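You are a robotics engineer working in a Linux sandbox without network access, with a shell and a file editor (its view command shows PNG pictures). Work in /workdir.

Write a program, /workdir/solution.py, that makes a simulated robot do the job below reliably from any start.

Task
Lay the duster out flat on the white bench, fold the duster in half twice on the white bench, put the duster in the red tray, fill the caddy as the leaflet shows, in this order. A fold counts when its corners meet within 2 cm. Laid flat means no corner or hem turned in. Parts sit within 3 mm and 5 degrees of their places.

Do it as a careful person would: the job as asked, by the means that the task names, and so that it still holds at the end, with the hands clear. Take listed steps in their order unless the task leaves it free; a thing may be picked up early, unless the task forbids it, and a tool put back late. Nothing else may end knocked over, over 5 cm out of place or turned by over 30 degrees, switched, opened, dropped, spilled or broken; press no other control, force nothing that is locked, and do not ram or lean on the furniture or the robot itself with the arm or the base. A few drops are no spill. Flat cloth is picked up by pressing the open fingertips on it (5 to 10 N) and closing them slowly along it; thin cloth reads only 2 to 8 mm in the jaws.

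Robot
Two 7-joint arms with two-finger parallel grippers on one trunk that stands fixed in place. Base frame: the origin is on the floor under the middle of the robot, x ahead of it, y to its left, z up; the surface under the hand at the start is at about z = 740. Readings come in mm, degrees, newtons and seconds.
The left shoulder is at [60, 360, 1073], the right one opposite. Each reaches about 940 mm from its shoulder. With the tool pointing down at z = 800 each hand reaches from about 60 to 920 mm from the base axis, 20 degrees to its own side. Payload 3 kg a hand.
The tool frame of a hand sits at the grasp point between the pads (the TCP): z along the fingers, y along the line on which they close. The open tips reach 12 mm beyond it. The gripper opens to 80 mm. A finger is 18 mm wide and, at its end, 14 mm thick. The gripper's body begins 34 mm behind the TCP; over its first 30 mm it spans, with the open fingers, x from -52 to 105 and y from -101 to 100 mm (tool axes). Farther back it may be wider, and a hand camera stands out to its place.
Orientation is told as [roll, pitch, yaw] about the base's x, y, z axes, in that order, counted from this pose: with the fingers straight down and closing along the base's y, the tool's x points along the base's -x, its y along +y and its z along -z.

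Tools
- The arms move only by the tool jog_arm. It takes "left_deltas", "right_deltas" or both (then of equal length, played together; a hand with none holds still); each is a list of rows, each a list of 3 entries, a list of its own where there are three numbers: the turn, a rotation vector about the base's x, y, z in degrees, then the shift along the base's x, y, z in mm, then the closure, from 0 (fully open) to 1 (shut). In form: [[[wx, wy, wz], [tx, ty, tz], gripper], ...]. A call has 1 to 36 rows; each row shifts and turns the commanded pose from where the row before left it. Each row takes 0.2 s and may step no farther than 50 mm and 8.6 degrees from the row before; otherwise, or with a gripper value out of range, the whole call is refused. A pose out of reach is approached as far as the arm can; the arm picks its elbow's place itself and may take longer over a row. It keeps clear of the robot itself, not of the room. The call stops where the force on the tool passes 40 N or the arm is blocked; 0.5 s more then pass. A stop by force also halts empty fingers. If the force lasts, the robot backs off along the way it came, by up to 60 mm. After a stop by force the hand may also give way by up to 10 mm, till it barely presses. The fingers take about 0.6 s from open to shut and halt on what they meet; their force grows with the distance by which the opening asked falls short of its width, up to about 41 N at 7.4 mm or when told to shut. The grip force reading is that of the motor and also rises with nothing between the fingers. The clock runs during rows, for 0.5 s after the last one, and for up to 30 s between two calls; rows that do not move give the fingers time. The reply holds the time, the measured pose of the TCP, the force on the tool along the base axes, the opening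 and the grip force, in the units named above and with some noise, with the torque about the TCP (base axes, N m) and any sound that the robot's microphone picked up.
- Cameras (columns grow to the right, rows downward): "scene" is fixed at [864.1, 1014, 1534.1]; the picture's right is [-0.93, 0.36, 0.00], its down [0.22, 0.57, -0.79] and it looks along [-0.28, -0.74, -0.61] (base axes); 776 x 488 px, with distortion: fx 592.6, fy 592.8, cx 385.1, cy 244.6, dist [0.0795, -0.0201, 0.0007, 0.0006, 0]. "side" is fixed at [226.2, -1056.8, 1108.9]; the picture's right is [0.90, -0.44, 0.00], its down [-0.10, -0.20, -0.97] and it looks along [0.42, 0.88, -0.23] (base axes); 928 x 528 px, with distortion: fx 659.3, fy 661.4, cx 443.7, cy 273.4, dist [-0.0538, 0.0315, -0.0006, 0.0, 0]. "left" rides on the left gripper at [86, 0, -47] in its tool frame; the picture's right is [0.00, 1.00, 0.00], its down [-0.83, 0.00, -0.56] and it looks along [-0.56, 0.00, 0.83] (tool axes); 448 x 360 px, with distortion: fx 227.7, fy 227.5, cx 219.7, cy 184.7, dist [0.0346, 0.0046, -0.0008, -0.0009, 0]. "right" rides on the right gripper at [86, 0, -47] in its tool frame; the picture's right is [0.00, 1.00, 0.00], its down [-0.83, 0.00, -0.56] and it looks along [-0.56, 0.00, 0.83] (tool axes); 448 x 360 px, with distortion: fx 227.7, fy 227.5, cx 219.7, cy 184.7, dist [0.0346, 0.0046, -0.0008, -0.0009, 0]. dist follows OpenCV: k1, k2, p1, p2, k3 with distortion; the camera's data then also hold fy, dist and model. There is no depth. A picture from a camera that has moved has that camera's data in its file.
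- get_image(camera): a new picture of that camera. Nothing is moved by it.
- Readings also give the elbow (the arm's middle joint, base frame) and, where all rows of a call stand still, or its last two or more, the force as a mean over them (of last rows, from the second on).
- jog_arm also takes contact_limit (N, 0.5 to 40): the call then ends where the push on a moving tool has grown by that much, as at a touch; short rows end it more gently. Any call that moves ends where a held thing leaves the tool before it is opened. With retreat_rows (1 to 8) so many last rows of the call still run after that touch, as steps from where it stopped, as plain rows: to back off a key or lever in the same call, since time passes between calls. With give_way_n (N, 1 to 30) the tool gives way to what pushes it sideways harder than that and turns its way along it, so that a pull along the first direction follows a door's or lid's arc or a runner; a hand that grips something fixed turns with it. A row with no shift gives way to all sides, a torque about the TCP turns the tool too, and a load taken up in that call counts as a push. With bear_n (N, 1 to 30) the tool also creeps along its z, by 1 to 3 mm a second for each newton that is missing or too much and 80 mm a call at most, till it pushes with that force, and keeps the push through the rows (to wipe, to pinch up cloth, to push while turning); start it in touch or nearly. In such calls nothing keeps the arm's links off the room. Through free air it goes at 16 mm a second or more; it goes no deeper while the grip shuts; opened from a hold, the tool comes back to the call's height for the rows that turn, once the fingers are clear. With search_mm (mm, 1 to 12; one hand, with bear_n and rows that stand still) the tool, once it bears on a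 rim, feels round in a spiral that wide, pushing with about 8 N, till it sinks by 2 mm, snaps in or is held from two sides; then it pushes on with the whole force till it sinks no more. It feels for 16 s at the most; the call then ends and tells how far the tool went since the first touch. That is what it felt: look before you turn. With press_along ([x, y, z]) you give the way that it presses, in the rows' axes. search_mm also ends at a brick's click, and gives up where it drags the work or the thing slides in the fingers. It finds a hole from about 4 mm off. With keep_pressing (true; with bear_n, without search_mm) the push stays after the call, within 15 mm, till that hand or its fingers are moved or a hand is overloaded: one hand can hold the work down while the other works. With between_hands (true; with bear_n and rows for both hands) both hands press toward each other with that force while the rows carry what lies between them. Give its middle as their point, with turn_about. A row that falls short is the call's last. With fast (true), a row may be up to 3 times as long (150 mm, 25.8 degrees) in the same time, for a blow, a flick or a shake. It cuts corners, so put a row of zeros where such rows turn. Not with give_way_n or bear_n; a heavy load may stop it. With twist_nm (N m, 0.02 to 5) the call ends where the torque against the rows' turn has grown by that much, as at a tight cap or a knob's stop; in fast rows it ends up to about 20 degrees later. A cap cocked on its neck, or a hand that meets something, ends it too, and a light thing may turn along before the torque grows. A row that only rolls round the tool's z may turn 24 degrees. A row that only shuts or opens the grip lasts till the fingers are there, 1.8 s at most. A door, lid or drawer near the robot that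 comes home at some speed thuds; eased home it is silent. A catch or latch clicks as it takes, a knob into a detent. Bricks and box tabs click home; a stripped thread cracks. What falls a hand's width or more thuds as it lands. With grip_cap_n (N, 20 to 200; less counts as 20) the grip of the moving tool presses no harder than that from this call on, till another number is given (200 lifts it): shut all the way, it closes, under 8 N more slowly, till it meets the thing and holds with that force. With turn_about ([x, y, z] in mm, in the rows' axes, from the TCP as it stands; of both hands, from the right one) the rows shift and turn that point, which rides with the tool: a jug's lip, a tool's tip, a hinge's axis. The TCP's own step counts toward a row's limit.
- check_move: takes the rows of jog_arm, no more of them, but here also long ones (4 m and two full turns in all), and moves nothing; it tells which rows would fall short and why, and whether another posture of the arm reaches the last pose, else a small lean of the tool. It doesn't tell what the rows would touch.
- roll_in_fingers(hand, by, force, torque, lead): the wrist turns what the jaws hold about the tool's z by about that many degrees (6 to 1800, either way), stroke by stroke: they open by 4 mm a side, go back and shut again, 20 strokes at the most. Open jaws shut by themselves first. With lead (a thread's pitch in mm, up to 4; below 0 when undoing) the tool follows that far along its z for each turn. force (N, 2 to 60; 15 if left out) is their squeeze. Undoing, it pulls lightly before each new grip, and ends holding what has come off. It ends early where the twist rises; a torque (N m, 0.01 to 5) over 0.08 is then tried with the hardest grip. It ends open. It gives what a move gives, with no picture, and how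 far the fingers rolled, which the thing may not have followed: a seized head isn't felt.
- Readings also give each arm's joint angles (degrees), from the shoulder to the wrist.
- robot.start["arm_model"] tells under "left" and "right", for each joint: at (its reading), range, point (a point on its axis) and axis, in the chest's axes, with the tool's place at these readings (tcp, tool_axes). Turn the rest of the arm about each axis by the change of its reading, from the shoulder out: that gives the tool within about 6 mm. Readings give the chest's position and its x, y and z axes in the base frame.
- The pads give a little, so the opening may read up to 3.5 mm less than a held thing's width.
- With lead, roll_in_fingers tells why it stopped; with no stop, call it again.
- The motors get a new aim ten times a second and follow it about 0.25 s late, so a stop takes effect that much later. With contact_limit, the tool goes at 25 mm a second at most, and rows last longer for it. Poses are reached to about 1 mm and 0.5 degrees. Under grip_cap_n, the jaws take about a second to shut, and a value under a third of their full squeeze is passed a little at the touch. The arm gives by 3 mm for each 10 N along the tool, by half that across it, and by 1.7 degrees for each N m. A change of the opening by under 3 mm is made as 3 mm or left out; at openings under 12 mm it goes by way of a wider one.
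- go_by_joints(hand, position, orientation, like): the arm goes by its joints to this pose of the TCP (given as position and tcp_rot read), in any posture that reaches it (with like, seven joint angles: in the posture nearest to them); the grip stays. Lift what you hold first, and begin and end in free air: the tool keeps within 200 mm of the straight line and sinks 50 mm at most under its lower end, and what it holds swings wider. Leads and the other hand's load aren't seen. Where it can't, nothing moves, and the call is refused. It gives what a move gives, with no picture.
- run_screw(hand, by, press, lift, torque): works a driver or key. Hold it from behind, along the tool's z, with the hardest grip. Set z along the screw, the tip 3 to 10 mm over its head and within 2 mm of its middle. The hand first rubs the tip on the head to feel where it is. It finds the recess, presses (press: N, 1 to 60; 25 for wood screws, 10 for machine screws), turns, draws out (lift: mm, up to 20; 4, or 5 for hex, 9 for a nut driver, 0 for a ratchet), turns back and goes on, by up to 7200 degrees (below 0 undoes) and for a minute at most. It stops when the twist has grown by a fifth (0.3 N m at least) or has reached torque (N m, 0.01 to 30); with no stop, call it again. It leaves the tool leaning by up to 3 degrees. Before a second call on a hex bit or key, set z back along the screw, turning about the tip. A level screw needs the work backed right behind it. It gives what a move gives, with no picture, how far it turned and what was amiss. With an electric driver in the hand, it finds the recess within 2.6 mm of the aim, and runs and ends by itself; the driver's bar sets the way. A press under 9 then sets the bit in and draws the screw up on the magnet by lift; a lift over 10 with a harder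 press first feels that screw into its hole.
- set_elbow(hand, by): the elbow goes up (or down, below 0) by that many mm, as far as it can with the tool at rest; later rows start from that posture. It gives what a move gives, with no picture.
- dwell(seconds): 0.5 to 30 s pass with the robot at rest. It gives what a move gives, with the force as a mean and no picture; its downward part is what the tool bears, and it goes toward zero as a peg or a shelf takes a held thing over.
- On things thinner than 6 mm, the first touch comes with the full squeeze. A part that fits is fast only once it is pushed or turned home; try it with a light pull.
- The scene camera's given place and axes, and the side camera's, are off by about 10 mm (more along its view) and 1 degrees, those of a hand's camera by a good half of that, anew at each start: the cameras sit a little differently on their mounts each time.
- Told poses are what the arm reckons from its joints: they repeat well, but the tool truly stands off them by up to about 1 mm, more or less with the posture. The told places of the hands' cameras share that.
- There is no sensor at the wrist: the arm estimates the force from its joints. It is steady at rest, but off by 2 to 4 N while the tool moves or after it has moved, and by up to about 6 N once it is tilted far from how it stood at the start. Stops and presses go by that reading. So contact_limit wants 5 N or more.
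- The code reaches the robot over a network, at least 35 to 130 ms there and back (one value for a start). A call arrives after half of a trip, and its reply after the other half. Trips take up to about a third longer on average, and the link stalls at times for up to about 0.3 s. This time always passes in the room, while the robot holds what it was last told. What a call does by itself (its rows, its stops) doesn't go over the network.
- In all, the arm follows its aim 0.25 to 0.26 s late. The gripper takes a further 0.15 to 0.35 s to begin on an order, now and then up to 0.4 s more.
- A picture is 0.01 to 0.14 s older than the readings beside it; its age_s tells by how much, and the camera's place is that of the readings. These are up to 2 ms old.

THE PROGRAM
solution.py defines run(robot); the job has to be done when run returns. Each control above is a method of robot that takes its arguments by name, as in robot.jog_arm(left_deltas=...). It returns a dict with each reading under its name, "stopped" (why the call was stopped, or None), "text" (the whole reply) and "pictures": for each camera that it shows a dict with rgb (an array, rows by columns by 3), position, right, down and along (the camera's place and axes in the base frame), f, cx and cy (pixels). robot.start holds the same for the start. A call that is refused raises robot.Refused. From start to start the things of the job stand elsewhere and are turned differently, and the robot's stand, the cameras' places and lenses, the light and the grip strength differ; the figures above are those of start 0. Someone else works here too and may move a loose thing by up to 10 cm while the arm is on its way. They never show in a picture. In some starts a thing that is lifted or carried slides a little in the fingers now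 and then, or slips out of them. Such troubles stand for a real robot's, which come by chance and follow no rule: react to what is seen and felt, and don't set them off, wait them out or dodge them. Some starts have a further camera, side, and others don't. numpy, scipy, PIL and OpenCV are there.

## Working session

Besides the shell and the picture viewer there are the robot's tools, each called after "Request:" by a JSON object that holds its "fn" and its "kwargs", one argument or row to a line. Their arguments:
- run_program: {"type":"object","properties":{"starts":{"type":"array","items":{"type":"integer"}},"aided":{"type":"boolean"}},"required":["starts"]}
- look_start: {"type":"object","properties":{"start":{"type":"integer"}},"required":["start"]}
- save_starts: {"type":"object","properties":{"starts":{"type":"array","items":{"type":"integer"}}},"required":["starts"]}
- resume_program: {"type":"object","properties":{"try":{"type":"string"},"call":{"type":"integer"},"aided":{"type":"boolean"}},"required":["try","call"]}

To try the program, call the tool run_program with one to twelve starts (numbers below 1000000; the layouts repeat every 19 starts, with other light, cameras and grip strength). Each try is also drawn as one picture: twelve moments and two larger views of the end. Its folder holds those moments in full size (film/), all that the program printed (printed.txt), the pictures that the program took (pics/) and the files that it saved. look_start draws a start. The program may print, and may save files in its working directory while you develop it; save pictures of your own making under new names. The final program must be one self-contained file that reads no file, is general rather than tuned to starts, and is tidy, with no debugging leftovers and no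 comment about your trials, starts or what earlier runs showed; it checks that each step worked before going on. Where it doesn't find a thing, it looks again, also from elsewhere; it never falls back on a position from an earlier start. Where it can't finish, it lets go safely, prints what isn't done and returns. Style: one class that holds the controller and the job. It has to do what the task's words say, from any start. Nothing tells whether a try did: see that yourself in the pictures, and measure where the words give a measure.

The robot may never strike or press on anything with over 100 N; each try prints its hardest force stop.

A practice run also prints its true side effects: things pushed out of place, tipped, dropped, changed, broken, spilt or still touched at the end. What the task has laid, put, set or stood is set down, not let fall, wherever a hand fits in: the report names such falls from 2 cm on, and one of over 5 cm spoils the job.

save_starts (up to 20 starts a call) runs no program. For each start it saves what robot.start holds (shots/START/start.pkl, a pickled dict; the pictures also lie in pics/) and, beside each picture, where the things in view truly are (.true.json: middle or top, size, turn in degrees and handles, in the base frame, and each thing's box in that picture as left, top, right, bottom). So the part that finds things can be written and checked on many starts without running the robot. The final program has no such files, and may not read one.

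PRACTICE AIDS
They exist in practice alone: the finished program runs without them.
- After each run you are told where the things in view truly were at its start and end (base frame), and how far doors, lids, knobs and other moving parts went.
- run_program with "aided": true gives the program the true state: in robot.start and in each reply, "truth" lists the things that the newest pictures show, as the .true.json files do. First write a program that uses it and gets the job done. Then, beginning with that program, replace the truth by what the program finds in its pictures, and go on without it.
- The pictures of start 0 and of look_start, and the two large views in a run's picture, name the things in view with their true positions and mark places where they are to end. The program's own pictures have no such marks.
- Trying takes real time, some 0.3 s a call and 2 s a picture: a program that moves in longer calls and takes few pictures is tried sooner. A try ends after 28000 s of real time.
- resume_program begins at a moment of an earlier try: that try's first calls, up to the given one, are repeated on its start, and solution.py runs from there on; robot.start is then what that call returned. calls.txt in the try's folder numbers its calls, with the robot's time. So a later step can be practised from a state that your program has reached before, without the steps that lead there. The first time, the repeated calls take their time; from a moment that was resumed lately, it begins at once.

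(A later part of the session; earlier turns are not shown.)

```bash
cd /workdir && ls && wc -l src/*.py lab.py dev.py && cat src/a_head.py src/b_motion.py
```

```text
__pycache__
cal.py
core.py
core_old.py
cv.py
dev.py
e1.py
e10.py
e11.py
e12.py
e13.py
e14.py
e15.py
e16.py
e17.py
e18.py
e19.py
e2.py
e20.py
e21.py
e22.py
e3.py
e4.py
e5.py
e6.py
e7.py
e8.py
e9.py
ed.py
f1.py
f2.py
folds.py
grip.py
hk.py
hooks.py
hs.py
k.sh
kink.py
lab.py
last.sh
lib.py
mk.sh
mkl.sh
mont.py
mounts.py
mounts_dev.py
pics
pin.py
pk.py
runs
seq.py
seq2.py
seq3.py
setup.py
shots
show.sh
solution.py
src
src_ctx5
src_ctx6
src_ctx7
src_ctx8
src_ctx9
st.tpl
start0
t1.py
t10.py
t11.py
t12.py
t13.py
t14.py
t15.py
t16.py
t17.py
t2.py
t3.py
t4.py
t5.py
t6.py
t7.py
t8.py
t9.py
tong.py
top.py
truth.py
v
views.py
wr.py
zoom.py
   197 src/a_head.py
   132 src/b_motion.py
   199 src/c_see.py
   159 src/d_survey.py
    97 src/e_shape.py
   405 src/f_cloth.py
   197 src/g_caddy.py
    49 src/h_main.py
   190 lab.py
    76 dev.py
  1701 total
import math
from itertools import permutations, product, zip_longest

import cv2
import numpy as np
from scipy.optimize import least_squares
from scipy.spatial import cKDTree
from scipy.spatial.transform import Rotation

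HANDS = ('left', 'right')
UP = np.array([0.0, 0.0, 1.0])
AHEAD = np.array([1.0, 0.0, 0.0])
ACROSS = np.array([0.0, 1.0, 0.0])
STILL = np.zeros(3)
FINGERS_DOWN = np.diag([-1.0, 1.0, -1.0])
SHOULDER = {'left': np.array([60.0, 360.0, 1073.0]), 'right': np.array([60.0, -360.0, 1073.0])}
MID_YAW = {'left': -45.0, 'right': 45.0}
CAMERA = np.array([86.0, 0.0, -47.0])
HAND_BOXES = [((-21, -102, -125), (21, 102, -34)), ((-53, -18, -110), (-21, 18, -46)),
              ((21, -17, -110), (110, 17, -49)), ((-70, -70, -230), (47, 70, -108))]
CLEAR_ROWS = 245
BENCH = 740.0
TOUCH = BENCH + 14.0
BENCH_DEPTH = 680.0
BENCH_WIDTH = 1180.0
SIDE = 333.0
SIZES = [(SIDE, SIDE), (SIDE, 165.0), (165.0, 165.0)]
VIEWS = [(470.0, 2.0), (380.0, 5.0), (310.0, 9.0)]
ONE_LAYER = 3.05
TWO_LAYERS = 4.3
FLOOR = 4.0
RIM = 34.0


def unit(v):
    v = np.asarray(v, float)
    return v / (np.linalg.norm(v, axis=-1, keepdims=True) + 1e-12)


def at(p, z):
    return np.array([p[0], p[1], z], float)


def gap(a, b):
    return math.hypot(a[0] - b[0], a[1] - b[1])


def heading(v):
    return math.degrees(math.atan2(v[1], v[0]))


def ray(degrees):
    return np.array([math.cos(math.radians(degrees)), math.sin(math.radians(degrees)), 0.0])


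def wrap(degrees, period=360.0):
    return (degrees + period / 2) % period - period / 2


def spin(vector):
    return Rotation.from_rotvec(np.array(vector, float), degrees=True).as_matrix()


def facing(out, lean=0.0):
    """Fingers down, the camera on the side `out`, the hand leaning that way by `lean`."""
    return tipped(spin((heading(out) - 180) * UP) @ FINGERS_DOWN, at(out, 0), lean)


def tipped(turn, way, degrees):
    """The hand's turn with its body leaning toward `way`."""
    return spin(np.cross(UP, unit(way)) * degrees) @ turn


def posed(points, pose):
    """Points of a thing that stands on the bench at pose (x, y, yaw)."""
    return points @ spin(pose[2] * UP).T + at(pose, BENCH)


def evenly(points, spacing):
    """Evenly spaced points, counter-clockwise, along a closed line in the plane."""
    if cv2.contourArea(points.astype(np.float32), True) < 0:
        points = points[::-1]
    closed = np.vstack([points, points[:1]])
    run = np.r_[0, np.cumsum(np.linalg.norm(np.diff(closed, axis=0), axis=1))]
    marks = np.arange(spacing / 2, run[-1], spacing)
    return np.column_stack([np.interp(marks, run, closed[:, 0]), np.interp(marks, run, closed[:, 1]), np.zeros(len(marks))])


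def tiers(top, *stack):
    """A thing made of tiers (height reached, length, breadth or 0 if round, tone) with the tone of its top.

    A tone is brightness, redness and yellowness against the bench. The result holds points that span the
    thing's hull, points that cover its skin, and marks: place, normal, tone and the area that each stands for."""
    hull, skin, marks, floor = [], [], [], 0.0
    for height, length, breadth, tone in stack:
        half = np.array([length, breadth or length, 0]) / 2
        if breadth:
            rim = [half * (x, y, 0) for x, y in ((1, 1), (-1, 1), (-1, -1), (1, -1))]
            faces = [(half * (ray(a) + ray(a + 90) * s), ray(a), abs(half @ ray(a + 90)) * 2 / 3) for a in range(0, 360, 90) for s in (-0.6, 0, 0.6)]
        else:
            rim = [half * ray(a) for a in range(0, 360, 15)]
            faces = [(half * ray(a), ray(a), length * math.pi / 12) for a in range(0, 360, 30)]
        hull += [p + z * UP for p in rim for z in (floor, height)]
        count = max(1, round((height - floor) / 16))
        around = np.vstack([evenly(np.array(rim)[:, :2], 7 + length / 20), rim if breadth else rim[:1]])
        skin += [around + z * UP for z in np.linspace(height, floor, count, endpoint=False)]
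        for z in floor + (np.arange(count) + 0.5) * (height - floor) / count:
            marks += [np.r_[p + z * UP, normal, tone, width * (height - floor) / count] for p, normal, width in faces]
        floor = height
    if length > 100:
        spots = [STILL] + [(x, y, 0) for x in np.linspace(-0.92, 0.92, 7) for y in (-0.88, 0, 0.88)]
    else:
        spots = [STILL] + [ray(a) * 0.55 for a in range(0, 360, 60)]
    lid = [np.r_[half * p + floor * UP, UP, top, 4 * half[0] * half[1] / len(spots)] for p in spots]
    skin += [around * share + floor * UP for share in ((0.25, 0.5, 0.75) if length > 100 else (0.4,))]
    return {'hull': np.array(hull), 'skin': np.vstack(skin), 'marks': np.array(lid + marks), 'height': floor,
            'round': not stack[0][2], 'girth': stack[0][1], 'neck': length}


def stance(thing, tip=STILL, seated=False):
    """The thing turned by `tip` and set on the bench or in its pocket, ringed by marks that must not look like it."""
    turn = spin(tip)
    hull, marks = thing['hull'] @ turn.T, thing['marks'].copy()
    origin = -at((hull.max(0) + hull.min(0)) / 2, hull[:, 2].min() - FLOOR * seated)
    hull += origin
    marks[:, :3], marks[:, 3:6] = marks[:, :3] @ turn.T + origin, marks[:, 3:6] @ turn.T
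    lit = np.maximum(marks[:, 5], 0) - thing['marks'][:, 5]
    marks[:, 6] += 0.5 * lit
    marks[:, 7:9] *= 1 + 0.3 * lit[:, None]
    marks = marks[marks[:, 2] >= RIM * seated]
    colour = np.hypot(marks[:, 7], marks[:, 8])
    tone = marks[np.argmax(colour + 0.1 * (marks[:, 5] > 0.7)), 6:9]
    outline = cv2.convexHull(hull[:, :2].astype(np.float32))[:, 0]
    outline = evenly(outline, cv2.arcLength(outline, True) / 20)
    outward = np.cross(unit(np.roll(outline, -1, 0) - np.roll(outline, 1, 0)), UP)
    ring = [np.r_[at(p + out * 9, hull[:, 2].max()), out, tone, -1] for p, out in zip(outline, outward)]
    upright = not np.any(tip)
    key = marks[np.hypot(marks[:, 0], marks[:, 1]) < 25]
    return dict(thing, hull=hull, skin=thing['skin'] @ turn.T + origin, marks=np.vstack([marks] + ring * (not seated)),
                key=key[::1 + len(key) // 14], turn=turn, origin=origin, upright=upright,
                yaws=[0] if upright and thing['round'] else range(0, 180 if upright else 360, 15))


def leaflet():
    """The leaflet's leaning face about the orange disc in its plan view, with points that fill its bulk."""
    dark, paper, orange = (-1.3, 0, 0), (-0.05, 0.01, 0.02), (-0.6, 0.25, 0.22)
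    spots = [(0, 35, orange), (-10, 35, orange), (10, 35, orange), (-214, 60, orange), (-57, 35, (-1.0, 0.22, 0.11)), (-228, 85, (-1.0, -0.08, -0.2))]
    spots += [(u, z, dark) for u, z in ((-75, 58), (-30, 58), (35, 58), (75, 58), (-75, 20), (75, 20), (-40, 99), (43, 99), (-160, 33))]
    spots += [(u, z, paper) for u, z in ((-95, 25), (-95, 90), (94, 25), (94, 90), (-40, 7), (50, 7), (-270, 15), (-125, 100))]
    marks = np.array([np.r_[u, 0.54 * z, z, 0, -0.88, 0.47, tone, 1] for u, z, tone in spots])
    face = [(u, 0.54 * z, z) for u in np.linspace(-312, 108, 22) for z in np.linspace(0, 265, 16)]
    prop = [(u, y, z) for u in (-312, 108) for y in np.linspace(0, 193, 9) for z in np.linspace(0, 265, 9) if y > 0.54 * z]
    return {'marks': marks, 'key': marks[:1], 'skin': np.array(face + prop), 'yaws': range(-120, -59, 5)}


REST = {'left': (np.array([420.0, 230.0, 1080.0]), facing(ACROSS)), 'right': (np.array([430.0, -450.0, 1080.0]), facing(-ACROSS))}
TRAY = stance(tiers((-0.5, 0.31, 0.16), (24, 243, 243, (-0.9, 0.33, 0.17))))
TRAY_WALLS = TRAY['skin'][np.abs(TRAY['skin'][:, :2]).max(1) > 115]
CADDY = stance(tiers((-0.95, 0, -0.015), (34, 210, 128, (-1.5, 0, 0))))
LEAFLET = leaflet()
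PARTS = {
    'loupe': tiers((-0.22, -0.048, -0.065), (40, 29, 0, (-0.55, 0, 0)), (58, 30, 0, (-1.25, 0, 0))),
    'can': tiers((-0.9, 0, 0), (64, 34, 0, (-1.05, -0.14, 0.04)), (76, 34, 0, (-0.9, -0.06, 0.02)),
                 (88, 34, 0, (-1.15, -0.16, 0.04)), (108, 30, 0, (-1.3, 0, 0))),
    'tube': tiers((0.2, 0, 0.01), (65, 26, 0, (-0.38, 0, 0.01)), (82, 26, 0, (-0.75, 0, 0)), (102, 27, 0, (-0.32, 0, 0.01))),
    'bottle': tiers((0.19, 0, 0.01), (82, 40, 0, (-0.9, -0.06, -0.16)), (105, 22, 0, (-0.4, 0, 0))),
    'pot': tiers((-0.24, 0.24, 0.24), (20, 44, 0, (-0.9, 0.2, 0.18)), (38, 44, 0, (-0.82, 0.1, 0.1)), (60, 45, 0, (-0.72, 0.26, 0.24))),
    'block': tiers((-0.68, 0.27, 0.15), (65, 44, 20, (-1.1, 0.24, 0.125))),
    'brush': tiers((-0.2, 0.08, 0.19), (66, 30, 16, (-0.72, 0.075, 0.23)), (82, 27, 10, (-0.75, 0.09, 0.24))),
}
POCKETS = {'loupe': (79.2, 34), 'can': (27.5, 34), 'tube': (-22.5, 34), 'bottle': (-76, 34),
           'brush': (70, -34), 'pot': (0, -33.5), 'block': (-70, -34)}
UPRIGHT = {name: stance(part) for name, part in PARTS.items()}
LYING = {name: [stance(part, tip) for tip in [(0, 90, 0), (90, 0, 0)][:2 - part['round']]] for name, part in PARTS.items()}
SEATED = {name: stance(part, seated=True) for name, part in PARTS.items()}


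class GiveUp(Exception):
    pass


class Job:
    def __init__(self, robot):
        self.robot = robot
        self.now = robot.start
        self.closure = {h: 0.0 if self.width(h) > 70 else 1 - self.width(h) / 80 for h in HANDS}
        self.mount = {h: np.zeros(6) for h in HANDS}
        self.things = {}
        self.misses = dict.fromkeys(PARTS, 0)
        self.near_edge = self.right_edge = self.zone = self.parking = self.tray_home = self.view = None
        self.last_hold, self.loose_side, self.widest, self.moves_left = None, -AHEAD, 0.0, 70
        self.draws = self.stale = self.fumbles = self.bite = 0
        self.luck = np.random.default_rng(0)

    def note(self, *words):
        pass


    # ---------------------------------------------------------------- motion

    def place(self, hand):
        return np.array(self.now[hand + '_position'], float)

    def turn(self, hand):
        return Rotation.from_euler('xyz', self.now[hand + '_tcp_rot'], degrees=True).as_matrix() @ FINGERS_DOWN

    def width(self, hand):
        return float(self.now[hand + '_grip_width'])

    def load(self, hand):
        return float(self.now[hand + '_wrist_force'][2])

    def holds(self, hand):
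        return self.closure[hand] > 0.99 and self.width(hand) > 0.8

    @staticmethod
    def split(hand, place, turn):
        """Tilt and yaw of a pose, the yaw counted so that the wrist never winds past its ends."""
        axis = np.cross(-UP, turn[:, 2])
        tilt = unit(axis) * math.degrees(math.atan2(np.linalg.norm(axis), -turn[2, 2]))
        middle = heading(place - SHOULDER[hand]) + MID_YAW[hand]
        return tilt, middle + wrap(heading(-(spin(-tilt) @ turn)[:, 0]) - middle)

    def wound(self, hand, place, turn):
        """How many degrees the wrist stands from the middle of its range at this pose."""
        return abs(self.split(hand, place, turn)[1] - heading(place - SHOULDER[hand]) - MID_YAW[hand])

    def rows(self, ways, step, swing=8.3):
        """Rows along straight legs through (place, turn, closure) marks; None keeps a value."""
        ways = {h: w if isinstance(w, list) else [w] for h, w in ways.items()}
        last = {h: (self.place(h), self.turn(h), self.closure[h]) for h in ways}
        rows = {h: [] for h in ways}
        for marks in zip_longest(*ways.values(), fillvalue=()):
            legs, count = {}, 1
            for hand, mark in zip(ways, marks):
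                start = last[hand]
                end = tuple(s if m is None else m for m, s in zip(mark + (None,) * 3, start))
                (tilt0, yaw0), (tilt1, yaw1) = self.split(hand, *start[:2]), self.split(hand, *end[:2])
                legs[hand] = (start, end, tilt0, yaw0, tilt1, yaw1)
                angle = math.hypot(np.linalg.norm(tilt1 - tilt0) + 0.3 * abs(yaw1 - yaw0), yaw1 - yaw0)
                count = max(count, math.ceil(np.linalg.norm(end[0] - start[0]) / step), math.ceil(angle / swing))
            for hand, (start, end, tilt0, yaw0, tilt1, yaw1) in legs.items():
                before = start[1]
                for share in np.arange(1, count + 1) / count:
                    turn = spin(tilt0 + (tilt1 - tilt0) * share) @ spin((yaw0 + (yaw1 - yaw0) * share) * UP) @ FINGERS_DOWN
                    rows[hand].append([Rotation.from_matrix(turn @ before.T).as_rotvec(degrees=True).tolist(),
                                       ((end[0] - start[0]) / count).tolist(),
                                       float(start[2] + (end[2] - start[2]) * share)])
                    before = turn
                last[hand] = end
        return rows, last

    def jog(self, rows, **options):
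        """Plays rows; tells whether they ran to their end."""
        for first in range(0, len(next(iter(rows.values()))), 36):
            part = {h: r[first:first + 36] for h, r in rows.items()}
            self.now = self.robot.jog_arm(**{h + '_deltas': r for h, r in part.items()}, **options)
            for hand, played in part.items():
                self.closure[hand] = played[-1][2]
            if self.now['stopped']:
                self.note('STOP', self.now['stopped'][:90], self.place(hand).round(), self.now[hand + '_wrist_force'])
                return False
        return True

    def move(self, ways, step=45.0, rest=0, **options):
        """Moves the hands together through their marks; tells whether they all arrived."""
        rows, goal = self.rows(ways, step)
        for hand in rows:
            rows[hand] += [[[0, 0, 0], [0, 0, 0], float(goal[hand][2])]] * rest
        if not self.jog(rows, **options):
            return False
        arrived = all(np.linalg.norm(self.place(h) - goal[h][0]) < 9 and
                      Rotation.from_matrix(self.turn(h) @ goal[h][1].T).magnitude() < 0.06 for h in rows)
        self.note(*(() if arrived else ('SHORT', {h: (self.place(h).round().tolist(), goal[h][0].round().tolist()) for h in rows}, [t[t.find('row'):][:150] for t in self.now['text'].split('\n') if 'out of reach' in t])))
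        return arrived

    def reachable(self, ways):
        rows = self.rows(ways, 300.0, 50.0)[0]
        try:
            text = self.robot.check_move(**{h + '_deltas': r[:36] for h, r in rows.items()})['text']
        except self.robot.Refused:
            return False
        self.note(*(('NOREACH', text[:170]) if 'fall short' in text else ()))
        return 'fall short' not in text

    def shift(self, steps, **options):
        return self.move({h: (self.place(h) + s,) for h, s in steps.items()}, **options)

    def jaws(self, widths, count=1, **options):
        return self.jog({h: [[[0, 0, 0], [0, 0, 0], 1 - w / 80]] * count for h, w in widths.items()}, **options)

    def risen(self, hand, level):
        return (at(self.place(hand), max(self.place(hand)[2], level)),)

    def unwind(self, hand):
        """Brings an arm whose elbow or wrist has wandered off back to its plain posture, at its resting place."""
        joints = self.now[hand + '_joint angles']
        self.note(hand, 'joints', np.round(joints).tolist())
        if max(abs(joints[2]), abs(joints[4])) < 50:
            return
        place, turn = REST[hand]
        side = 1 if hand == 'right' else -1
        bearing, yaw = heading(place - SHOULDER[hand]), self.split(hand, place, turn)[1]
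        self.move({hand: self.risen(hand, 1080)})
        try:
            self.now = self.robot.go_by_joints(hand=hand, position=place.tolist(),
                                               orientation=Rotation.from_matrix(turn @ FINGERS_DOWN).as_euler('xyz', degrees=True).tolist(),
                                               like=[side * bearing, -20, 0, 135, 0, 65, side * (bearing - yaw)])
        except self.robot.Refused:
            self.move({hand: REST[hand]})
        self.note(hand, 'unwound', np.round(self.now[hand + '_joint angles']).tolist())

    def skins(self, *left_out):
        return np.vstack([posed(thing['skin'], pose) for name, (thing, pose) in self.things.items() if name not in left_out])

    @staticmethod
    def clearance(place, turn, opening, points, fingers=1.0):
        """The least distance between a hand at this pose and these points or the bench; the fingers' is weighted."""
        jaw = opening / 2
        boxes = HAND_BOXES + [((-9, -jaw - 15, -12), (9, jaw + 15, 12)), ((-11, -jaw - 25, -34), (11, jaw + 25, -12))]
        local = (points - place) @ turn
        local = local[np.abs(local).max(1) < 300]
        least = min(weight * np.linalg.norm(np.maximum(0, np.maximum(low - local, local - high)), axis=1).min(initial=100)
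                    for (low, high), weight in zip(boxes, (1, 1, 1, 1, fingers, fingers)))
        return min(least, min(place[2] + np.minimum(low * turn[2], high * turn[2]).sum() for low, high in HAND_BOXES) - BENCH + 10)

    @staticmethod
    def in_range(hand, place, turn):
        return 260 < np.linalg.norm((place - 207 * turn[:, 2] - SHOULDER[hand])[:2]) < 786
```

```bash
cd /workdir && cat src/f_cloth.py
```

```text
    # ---------------------------------------------------------------- handling cloth

    @staticmethod
    def out_for(hand, place, closing):
        """The side for the camera, across the closing line, that leaves the wrist the most play."""
        out = np.cross(UP, unit(closing))
        return -out if out @ ray(heading(place - SHOULDER[hand]) + MID_YAW[hand]) > 0 else out

    def workable(self, hand, place, turn, opening=50):
        return (self.in_range(hand, place, turn) and place[0] > self.near_edge + 8 and place[1] > self.right_edge + 8 and
                self.clearance(at(place, TOUCH), turn, opening, self.skins('tray')) > 12 and
                self.clearance(at(place, TOUCH + 3), turn, opening, posed(TRAY_WALLS, self.things['tray'][1])) > 3)

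    def unhindered(self, ways):
        """Whether the hands keep clear of everything that stands on the bench along their (place, turn) marks."""
        standing = self.skins('tray')
        return all(self.clearance(start[0] + (end[0] - start[0]) * share, end[1], 40, standing) > 12
                   for way in ways.values() for start, end in zip(way, way[1:]) for share in (0.33, 0.67, 1))

    @staticmethod
    def descent(spots, opening=50):
        """The ways down to just over each hand's (place, turn, drift)."""
        return {h: [(at(place + at(turn[:, 0], 0) * 25 * (len(spots) - 1), 930), turn, 1 - opening / 80), (at(place, 830),), (place + (TOUCH + 24) * UP,)]
                for h, (place, turn, _) in spots.items()}

    def press(self, spots, opening, push):
        """Brings the fingertips down on the cloth until they bear on it; tells whether they got there."""
        self.move({h: self.risen(h, 930) for h in spots})
        if not self.move(self.descent(spots, opening), rest=2):
            return False
        wanted = {h: np.clip(self.load(h), -5, 5) + push for h in spots}
        self.move({h: [(place + (TOUCH + z) * UP,) for z in (7, 3, 0, -push / 5)] for h, (place, _, _) in spots.items()}, 9, rest=2)
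        for _ in range(4):
            self.note('press', {h: (float(self.place(h)[2]), float(round(self.load(h) - wanted[h], 1))) for h in spots})
            if all(abs(self.load(h) - wanted[h]) < 2.5 for h in spots):
                break
            self.shift({h: UP * np.clip(0.38 * (self.load(h) - wanted[h]), -3, 2.5) for h in spots}, rest=2)
        return True

    def pinch(self, spots, singly=(), least=0.8):
        """Presses the open fingertips on the cloth and gathers it; each tool goes along its drift while it shuts.

        The hands in `singly` have to take one layer only, and all at least the width `least`. After a failure
        the next bite is made to differ."""
        self.fumbles += 1
        if not self.press(spots, 50, 8):
            return False
        self.jog({h: [[[0, 0, 0], (drift / 6 * (k < 7)).tolist(), min(1.0, 0.375 + k / 9.6)] for k in range(1, 10)]
                  for h, (_, _, drift) in spots.items()})
        if max(self.width(h) for h in spots) > 5:
            self.jaws(dict.fromkeys(spots, 0))
        self.move({h: (self.place(h) + 20 * UP, None, 1.0) for h in spots}, rest=1)
        self.note('pinched', {h: self.width(h) for h in spots}, singly)
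        thick = any(self.width(h) > ONE_LAYER for h in singly)
        if all(self.width(h) > least for h in spots) and not thick:
            self.fumbles, self.bite = 0, 0
            return True
        self.bite += 3 * (self.bite < 8)
        self.stale += thick
        self.shift({h: -12 * UP for h in spots})
        self.let_go({h: -drift for h, (_, _, drift) in spots.items()})
        return False

    def smooth(self, corner, outward, dent):
        """Holds the cloth down with one finger while the other sweeps outward over a corner."""
        depth = np.clip(2 * dent + 28, 48, 78)
        opening = min(80.0, depth + 10)
        for veer in (0, 30, -30):
            way = ray(heading(outward) + veer)
            place = corner - way * depth
            spots = {'right': (place, tipped(facing(self.out_for('right', place, way)), way, -self.spare), STILL)}
            if (self.workable('right', place + way * opening / 2, spots['right'][1], opening) and self.in_range('right', *spots['right'][:2]) and
                    self.reachable(self.descent(spots, 0))):
                self.note('smooth', corner.round(), round(dent, 1), veer)
                if self.press(spots, 0, 6):
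                    step = self.turn('right')[:, 1] * np.sign(self.turn('right')[:, 1] @ way) * opening / 16
                    self.jog({'right': [[[0, 0, 0], (step * (1 < k < 10)).tolist(), 1 - opening / 80 * min(1, k / 8)] for k in range(1, 11)]})
                return self.shift({'right': 60 * UP})

    def let_go(self, drifts, opening=44.0):
        self.jog({h: [[[0, 0, 0], (drift / 4 * (k < 5)).tolist(), 1 - opening / 80 * min(1, k / 4)] for k in range(1, 7)]
                  for h, drift in drifts.items()})
        self.shift({h: 70 * UP for h in drifts})

    @staticmethod
    def line(left, right):
        """The middle, course and span of the line from the right hand to the left."""
        return (left + right) / 2, 100 + wrap(heading(left - right) - 100), gap(left, right)

    def carriage(self, left, right, stations, lean):
        """The ways that take both hands from these places through (middle, course, span) stations, cloth unstrained."""
        ways, last = {h: [] for h in HANDS}, self.line(left, right)
        for station in stations:
            for share in np.linspace(0, 1, 2 + int(abs(station[1] - last[1]) / 14))[1:]:
                middle, course, span = (a + (b - a) * share for a, b in zip(last, station))
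                for hand, out in zip(HANDS, (ray(course), -ray(course))):
                    ways[hand].append((middle + out * span / 2, facing(out, lean)))
            last = station
        return ways

    def carry(self, stations, lean, step):
        done = self.move(self.carriage(self.place('left'), self.place('right'), stations, lean), step)
        return done and all(self.holds(h) for h in HANDS)

    def can_carry(self, spots, stations, lean):
        ways = self.carriage(spots['left'][0], spots['right'][0], stations, lean)
        return self.reachable({h: down + ways[h] for h, down in self.descent(spots).items()})

    def trail(self, hand, top=1215.0):
        """Lets the duster hang from one hand and draws it over the bench, so that a corner trails."""
        here = self.place(hand)
        if hand == 'right' and gap(self.things['tray'][1], self.parking) < 40:
            start, end, out = self.zone + (-125, 135, 0), np.array([self.zone[0] + 105, self.right_edge + 60, 0]), ray(-50)
        else:
            start, end, out = self.zone + (-110, 60, 0), self.zone + (90, 90, 0), ACROSS if hand == 'left' else -ACROSS
        aside = at((here[0], min(here[1], self.zone[1] + 10)), max(here[2], 830))
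        self.move({hand: [(aside,), (at(start + (40, -60, 0), top - 70), facing(out)), (at(start, top),)]}, rest=1)
        self.move({hand: [(at(start + (end - start) * share, z),) for share, z in ((0.05, top - 40), (0.4, top - 150), (0.88, 830), (1, 772))]}, 38)
        self.let_go({hand: STILL})
        return end

    def set_down(self):
        """Lays the duster on the bench with one hand after a two-handed carry has gone wrong."""
        holder = next((h for h in ('right', 'left') if self.holds(h)), None)
        self.note('set_down', holder)
        for hand in HANDS:
            if hand != holder:
                self.jaws({hand: 50}, 2)
                self.move({hand: [self.risen(hand, 1000), REST[hand]]})
        if holder:
            self.trail(holder, 1130.0)

    # ---------------------------------------------------------------- laying the duster flat

    def draw_out(self, outline, last_hold):
        """Lifts the duster by the tip that lies farthest from `last_hold`; returns where it was let go, or None."""
        middle, holds = outline.mean(0), []
        for index in range(0, len(outline), 3):
            inward = unit(outline[np.linalg.norm(outline - outline[index], axis=1) < 60].mean(0) - outline[index] +
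                          np.cross(UP, outline[(index + 8) % len(outline)] - outline[index - 8]) * 0.2)
            place = outline[index] + inward * (18 if self.fumbles % 2 else 40)
            if self.depth_in(outline, place + inward * 20) > 5:
                tip = outline[index]
                worth = gap(tip, middle) + 0.3 * (middle[1] - tip[1]) if last_hold is None else gap(tip, last_hold)
                holds.append((worth + self.luck.uniform(0, 4 + 25 * self.fumbles), place, facing(self.out_for('right', place, inward)), inward * 25))
        for _, *spot in sorted(holds, key=lambda hold: -hold[0]):
            if self.workable('right', *spot[:2]) and self.reachable(self.descent({'right': spot})):
                self.note('draw_out', spot[0].round())
                return self.trail('right') if self.pinch({'right': spot}) else None
        return None

    def hand_spots(self, ends, inward):
        """The ways in which both hands can take hold at the left and right (point, margin, inset) ends of a line."""
        out, choices = unit(ends[0][0] - ends[1][0]), []
        for hand, (point, margin, inset, *_), way in zip(HANDS, ends, (out, -out)):
            place = point - way * margin + inward * inset
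            turns = [facing(way, lean) for lean in ((10, 0, 20, 26) if gap(ends[0][0], ends[1][0]) - ends[0][1] - ends[1][1] > 205 else (20,))]
            choices.append([(place, turn, inward * 25) for turn in turns if self.workable(hand, place, turn)])
        return [dict(zip(HANDS, pair)) for pair in product(choices[0], choices[1][:1])]

    def inset(self):
        """How far inside a hem the hand takes hold; farther after a miss."""
        return 4 + self.bite

    def whole_hems(self, outline):
        """Pairs of square corners that have a whole hem between them, each with its worth."""
        spread = self.spread(outline)
        corners = [c for c in self.corners(outline) if 62 < c['angle'] < 118 and spread > 0.55]
        for a, b in permutations(corners, 2):
            length, course = gap(a['tip'], b['tip']), heading(b['tip'] - a['tip'])
            between = np.roll(outline, -a['index'], 0)[:(b['index'] - a['index']) % len(outline)]
            skew = abs(wrap(heading(a['on']) - course)), abs(wrap(heading(-b['back']) - course))
            if SIDE - 50 < length < SIDE + 15 and max(skew) < 25 and np.abs(np.cross(ray(course), between - a['tip'])[:, 2]).max() < 32:
                flaws = sum(abs(c['angle'] - 90) / 2 + max(0, 70 - c['run']) / 4 + c['blunt'] for c in (a, b))
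                inward = ray(course + 90)
                worth = 58 + 120 * max(0.0, spread - 0.7) - abs(length - SIDE) / 2 - sum(skew) / 2 - flaws + 10 * (inward[0] - 1)
                for margin in (13, 45):
                    yield worth + self.luck.uniform(0, 14) - margin / 2, [(c['tip'], margin, self.inset(), False) for c in (a, b)], inward

    def part_hems(self, outline):
        """Long straight edges that trailed when the duster was last laid; of two layers only one may be taken."""
        square, pointed = (20, self.inset() + 2, self.spread(outline) < 0.7), (25, 8, False)
        for corner in self.corners(outline):
            for way in (-1, 1):
                run, along, _ = self.straight(outline, corner['index'], way, SIDE + 40, 10)
                inward = np.cross(UP, along * way)
                for length in np.arange(min(run, SIDE), 175 + square[0], -25.0) if inward[0] > 0.2 and run < SIDE + 25 else ():
                    last = corner['tip'] + along * length
                    holds = (pointed if corner['angle'] < 65 else square,
                             square if self.depth_in(outline, last - along * 45 + inward * 75) > 0 else pointed)
                    if square in holds:
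                        yield length - 25 * along[1] + self.luck.uniform(0, 15 * self.fumbles), [(corner['tip'],) + holds[0], (last,) + holds[1]], inward

    def flanks(self, outline, head):
        """The head of the drawn-out duster, paired with spots where its sides bulge most."""
        head = outline[np.argmax(outline @ unit(head - outline.mean(0)))]
        axis = unit(outline.mean(0) - head)
        for point in outline[::3]:
            if 250 < gap(point, head) < 335:
                off = np.cross(axis, point - head)[2]
                inward = np.cross(unit(point - head), UP) * np.sign(off)
                if self.depth_in(outline, point + unit(head - point) * 15 + inward * 35) > 5:
                    yield abs(off) + gap(point, head) / 10, [(head, 40, 0, False), (point, 15, 9, False)], inward

    def far_ends(self, outline):
        """Pairs of spots of the duster that lie far apart."""
        points = outline[::4]
        apart = np.triu(np.linalg.norm(points[:, None] - points[None], axis=2))
        for flat in np.argsort(-apart, axis=None)[:1500:3]:
            a, b = points[flat // len(points)], points[flat % len(points)]
            inside = min(self.depth_in(outline, p + unit(q - p) * 40) for p, q in ((a, b), (b, a)))
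            if gap(a, b) > 270 and inside > 7:
                yield gap(a, b) + min(inside, 16), [(a, 40, 0, False), (b, 40, 0, False)], STILL

    def lay_route(self, span, reach):
        """Stations that draw the hanging duster over the bench's near edge and lay it down, and the hands' lean."""
        end = self.zone[0] + reach
        begin = max(end - 430, 265)
        marks = [(begin, 1110), (begin + 25, 1010), (end - 105, 835), (end - 12, 784), (end + 3, 777), (end, TOUCH + 7)]
        for shift, lean in product((0, 20, -20, 35), (10, 20) if span > 205 else (20,)):
            y = self.zone[1] + shift - max(0.0, span - SIDE + 26) / 2
            way = [(np.array([x, y + span / 2, z]), facing(ACROSS, lean)) for x, z in marks]
            if self.workable('left', way[-1][0] + 8 * AHEAD, way[-1][1]) and self.unhindered({'left': way}):
                break
        else:
            y, lean = self.zone[1] + SIDE / 2 - 13 - max(span, 260) / 2, 20
        return [(np.array([x, y, z]), 90, span) for x, z in marks], lean

    def lay_out(self, holds, kind):
        """Lifts the duster in both hands by the best of these holds and lays it out; tells whether one was tried."""
        checks, reach = 0, 100 if kind == 'ends' else SIDE / 2 - 30
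        for worth, ends, inward in sorted(holds, key=lambda hold: -hold[0]):
            ends = ends if 25 < heading(ends[0][0] - ends[1][0]) % 360 < 205 else ends[::-1]
            choices = self.hand_spots(ends, inward) if worth > 0 and checks < 6 else []
            if not choices:
                continue
            spots = choices[0]
            middle, course, span = self.line(spots['left'][0], spots['right'][0])
            lift = [(at(middle + (self.zone - middle) * 0.4, 900), course, span), (at(self.zone - 60 * AHEAD, 1110), 90, span)]
            route, lean = self.lay_route(span, reach)
            checks += 1
            if not self.can_carry(spots, lift + route[:3] + route[-1:], lean):
                continue
            self.note('DO', kind, round(worth), [(e[0][:2].round().tolist(),) + e[1:3] for e in ends], 'lean', lean)
            if self.pinch(spots, [h for h, end in zip(HANDS, ends) if end[3]]):
                if self.carry(lift, lean, 45) and self.carry(*self.lay_route(self.take_up_slack(kind, ends), reach), 32):
                    self.laid(kind, ends)
                    self.let_go({h: 12 * AHEAD for h in HANDS})
                else:
                    self.set_down()
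            return True
        return False

    def take_up_slack(self, kind, ends):
        """The span at which the hands lay the duster; unless they hold a whole hem, it is felt out."""
        left, right = self.place('left'), self.place('right')
        if kind == 'hem':
            return SIDE - 4 - ends[0][1] - ends[1][1]
        pull = unit(left - right) * max(0.0, (400 if kind == 'ends' else SIDE + 5 - ends[0][1] - ends[1][1]) - gap(left, right)) / 2
        if np.linalg.norm(pull) > 3:
            self.shift({'left': pull, 'right': -pull}, step=5, contact_limit=5)
        self.note('stretched', round(gap(self.place('left'), self.place('right'))))
        return gap(self.place('left'), self.place('right')) - (6 if self.now['stopped'] else 0)

    def open_up(self, outline):
        """Makes the one move that best works the duster open; returns where it then lies."""
        spread = self.spread(outline)
        if not self.fumbles:
            self.stale = self.stale + 1 if spread < min(self.widest + 0.04, 0.8) else 0
        self.widest = max(self.widest, spread)
        self.note('spread %.2f' % spread, 'stale', self.stale, 'draws', self.draws, 'fumbles', self.fumbles)
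        if self.fumbles > 5:
            tried = False
        elif self.draws:
            long = np.linalg.norm(outline - self.last_hold, axis=1).max() > 390
            tried = (self.draws > 1 or long) and (self.lay_out(self.flanks(outline, self.last_hold), 'ends') or
                                                  self.lay_out(self.far_ends(outline), 'ends'))
        else:
            tried = spread > 0.38 and self.stale < 2 and (self.lay_out(self.whole_hems(outline), 'hem') or
                                                          self.lay_out(self.part_hems(outline), 'edge') or
                                                          self.lay_out(self.far_ends(outline), 'ends'))
        if not tried:
            end = self.draw_out(outline, self.last_hold)
            if end is not None:
                self.last_hold, self.draws, self.widest = end, self.draws + 1, 0.0
                return self.zone - 70 * ACROSS
        elif not self.fumbles:
            self.last_hold, self.draws = self.zone + 250 * AHEAD, 0
            return self.zone
        return outline.mean(0)

    # ---------------------------------------------------------------- folding and stowing

    def fold(self, spots, goals, tilt, least=0.8):
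        """Takes hold of an edge and carries each hand in an arc to its goal; tells whether it was tried."""
        def arc(hand, start):
            way = goals[hand] - at(start, 0)
            return [(at(start + way * share, TOUCH + rise), tipped(spots[hand][1], way, tilt * max(0.0, 2 * share - 1))) for share, rise in self.arc]

        arcs = {h: arc(h, spots[h][0]) for h in spots}
        if not self.unhindered(arcs) or not self.reachable({h: down + arcs[h] for h, down in self.descent(spots).items()}):
            return False
        self.note('FOLDING', len(spots), 'tilt', tilt, {h: g[:2].round().tolist() for h, g in goals.items()})
        if self.pinch(spots, least=least):
            if self.move({h: arc(h, self.place(h)) for h in spots}, 22) and all(self.holds(h) for h in spots):
                self.let_go({h: unit(drift) * 8 for h, (_, _, drift) in spots.items()}, 36)
            else:
                self.set_down()
        return True

    @staticmethod
    def side_first(box, way):
        """The box's corners, counter-clockwise, beginning with the side that faces `way`."""
        return np.roll(box, -np.argmax((box + np.roll(box, -1, 0)) @ way), 0)

    def first_fold(self, square):
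        """Lays one hem on the opposite one with both hands; returns where the duster should then lie, if it was tried."""
        for margin, way, tilt in product((13, 35, 55), (1, -1), (self.tilt, 0)):
            box = self.side_first(square, way * AHEAD)
            held, goals = (box[[1, 0]], box[[2, 3]]) if way > 0 else (box[[0, 1]], box[[3, 2]])
            inward, along = unit(goals.sum(0) - held.sum(0)), unit(goals[0] - goals[1])
            goals = goals - inward * (self.inset() + self.short[0]) + [-along * margin, along * 13]
            for spots in self.hand_spots([(held[0], margin, self.inset()), (held[1], 13, self.inset())], inward):
                self.note('fold1', way, margin, self.inset(), 'lean %.0f' % np.linalg.norm(self.split('left', *spots['left'][:2])[0]))
                if self.fold(spots, dict(zip(HANDS, goals)), tilt):
                    self.loose_side = inward
                    return square.mean(0) + inward * SIDE / 4
        return None

    def second_fold(self, half):
        """Lays the right end on the left one with the right hand; returns where the packet should lie, if it was tried."""
        near_right, far_right, far_left, near_left = self.side_first(half, -ACROSS)
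        start, end = (near_right + far_right) / 2, (near_left + far_left) / 2
        inward, inset = unit(end - start), self.inset() + self.deeper
        place = start + inward * inset
        self.note('fold2', inset, 'dip', self.dip)
        spot = place, tipped(facing(self.out_for('right', place, inward)), -inward, self.dip), inward * 25
        tried = any(self.fold({'right': spot}, {'right': end - inward * (inset + self.short[1])}, tilt, TWO_LAYERS) for tilt in (self.tilt, 0))
        return half.mean(0) + inward * SIDE / 4 if tried else None

    def tidy(self, near, folds, level=0.0):
        """Looks at the duster and smooths its corners; returns its outline and, if it lies well with so many folds, its corners."""
        distance, height = VIEWS[folds]
        for rounds in range(3):
            outline = self.see_duster(near, distance, height + level)
            box = self.frame(outline)
            if box is None:
                return outline, None
            (sides, dents), creases = self.flaws(outline, box, folds), self.creases(outline, height + level)
            self.note('sheet', box[:, :2].round().astype(int).tolist(), 'folds', folds, 'round', rounds, sides.round(), dents.round(1), 'creases', creases)
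            if np.abs(sides).max() > 26 or dents.max() > 32:
                return outline, None
            if folds:
                rough = np.argsort(-box @ (self.loose_side + ACROSS * (folds - 1)))[:3 - folds] if not rounds and not self.fumbles else ()
            else:
                rough = np.flatnonzero(dents > 6 + 3 * rounds) if rounds < 2 else ()
            if not len(rough):
                break
            for k in rough:
                self.smooth(box[k] + level * UP, unit(box[k] - box[k - 1]) + unit(box[k] - box[k - 3]), dents[k])
            near = box.mean(0)
        good = np.abs(sides).max() < 11 and dents.max() < 13 and (not folds or creases < self.crease_limit[folds])
        return outline, box if good else None

    def fold_duster(self, near):
        """Looks and makes one move, over and over, until the duster has been laid flat and folded twice; returns its corners."""
        folds, self.draws, self.widest, self.last_hold = 0, 0, 0.0, None
        while self.moves_left:
            outline, shape = self.tidy(near, folds)
            if shape is not None and folds == 2:
                return shape
            self.moves_left -= 1
            near = None if shape is None or self.fumbles > 3 else (self.first_fold, self.second_fold)[folds](shape)
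            if near is None:
                folds, near = 0, self.open_up(outline)
            elif self.fumbles:
                near = outline.mean(0)
            else:
                folds, self.draws, self.widest = folds + 1, 0, 0.0
        raise GiveUp('the duster could not be laid flat and folded')

    def draw_in(self, packet):
        """Draws the packet by its last fold over the tray's rim and into it."""
        spine = self.side_first(packet, -ACROSS)[:2].mean(0)
        inward = unit(packet.mean(0) - spine)
        place = spine + inward * (self.inset() + self.spine)
        turn = facing(self.out_for('right', place, inward))
        self.note('draw_in', self.inset() + self.spine, self.stow_route[0])
        if not self.workable('right', place, turn) or not self.pinch({'right': (place, turn, inward * 25)}):
            return
        end, turn = at(self.things['tray'][1], 0) - ACROSS * (60 - self.spine), facing(self.out_for('right', place, ACROSS))
        route = [(at(end + back * ACROSS, z), turn) for back, z in self.stow_route if back < place[1] - end[1] or not back]
        self.move({'right': [(at(self.place('right') - 20 * ACROSS, route[0][0][2]),)] + route}, 18)
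        self.let_go({'right': -ACROSS * 4}, 32)

    def stow(self, packet):
        """Brings the tray beside the packet and lays the packet in it; tells whether it lies there well folded."""
        self.slide_tray(np.array([packet.mean(0)[0], self.parking[1], 0]))
        for _ in range(4):
            self.draw_in(packet)
            outline, packet = self.tidy(packet.mean(0), 2) if self.fumbles else self.tidy(self.things['tray'][1], 2, FLOOR)
            if packet is None or np.abs(outline - at(self.things['tray'][1], 0)).max() < 116:
                return packet is not None
        return False
```

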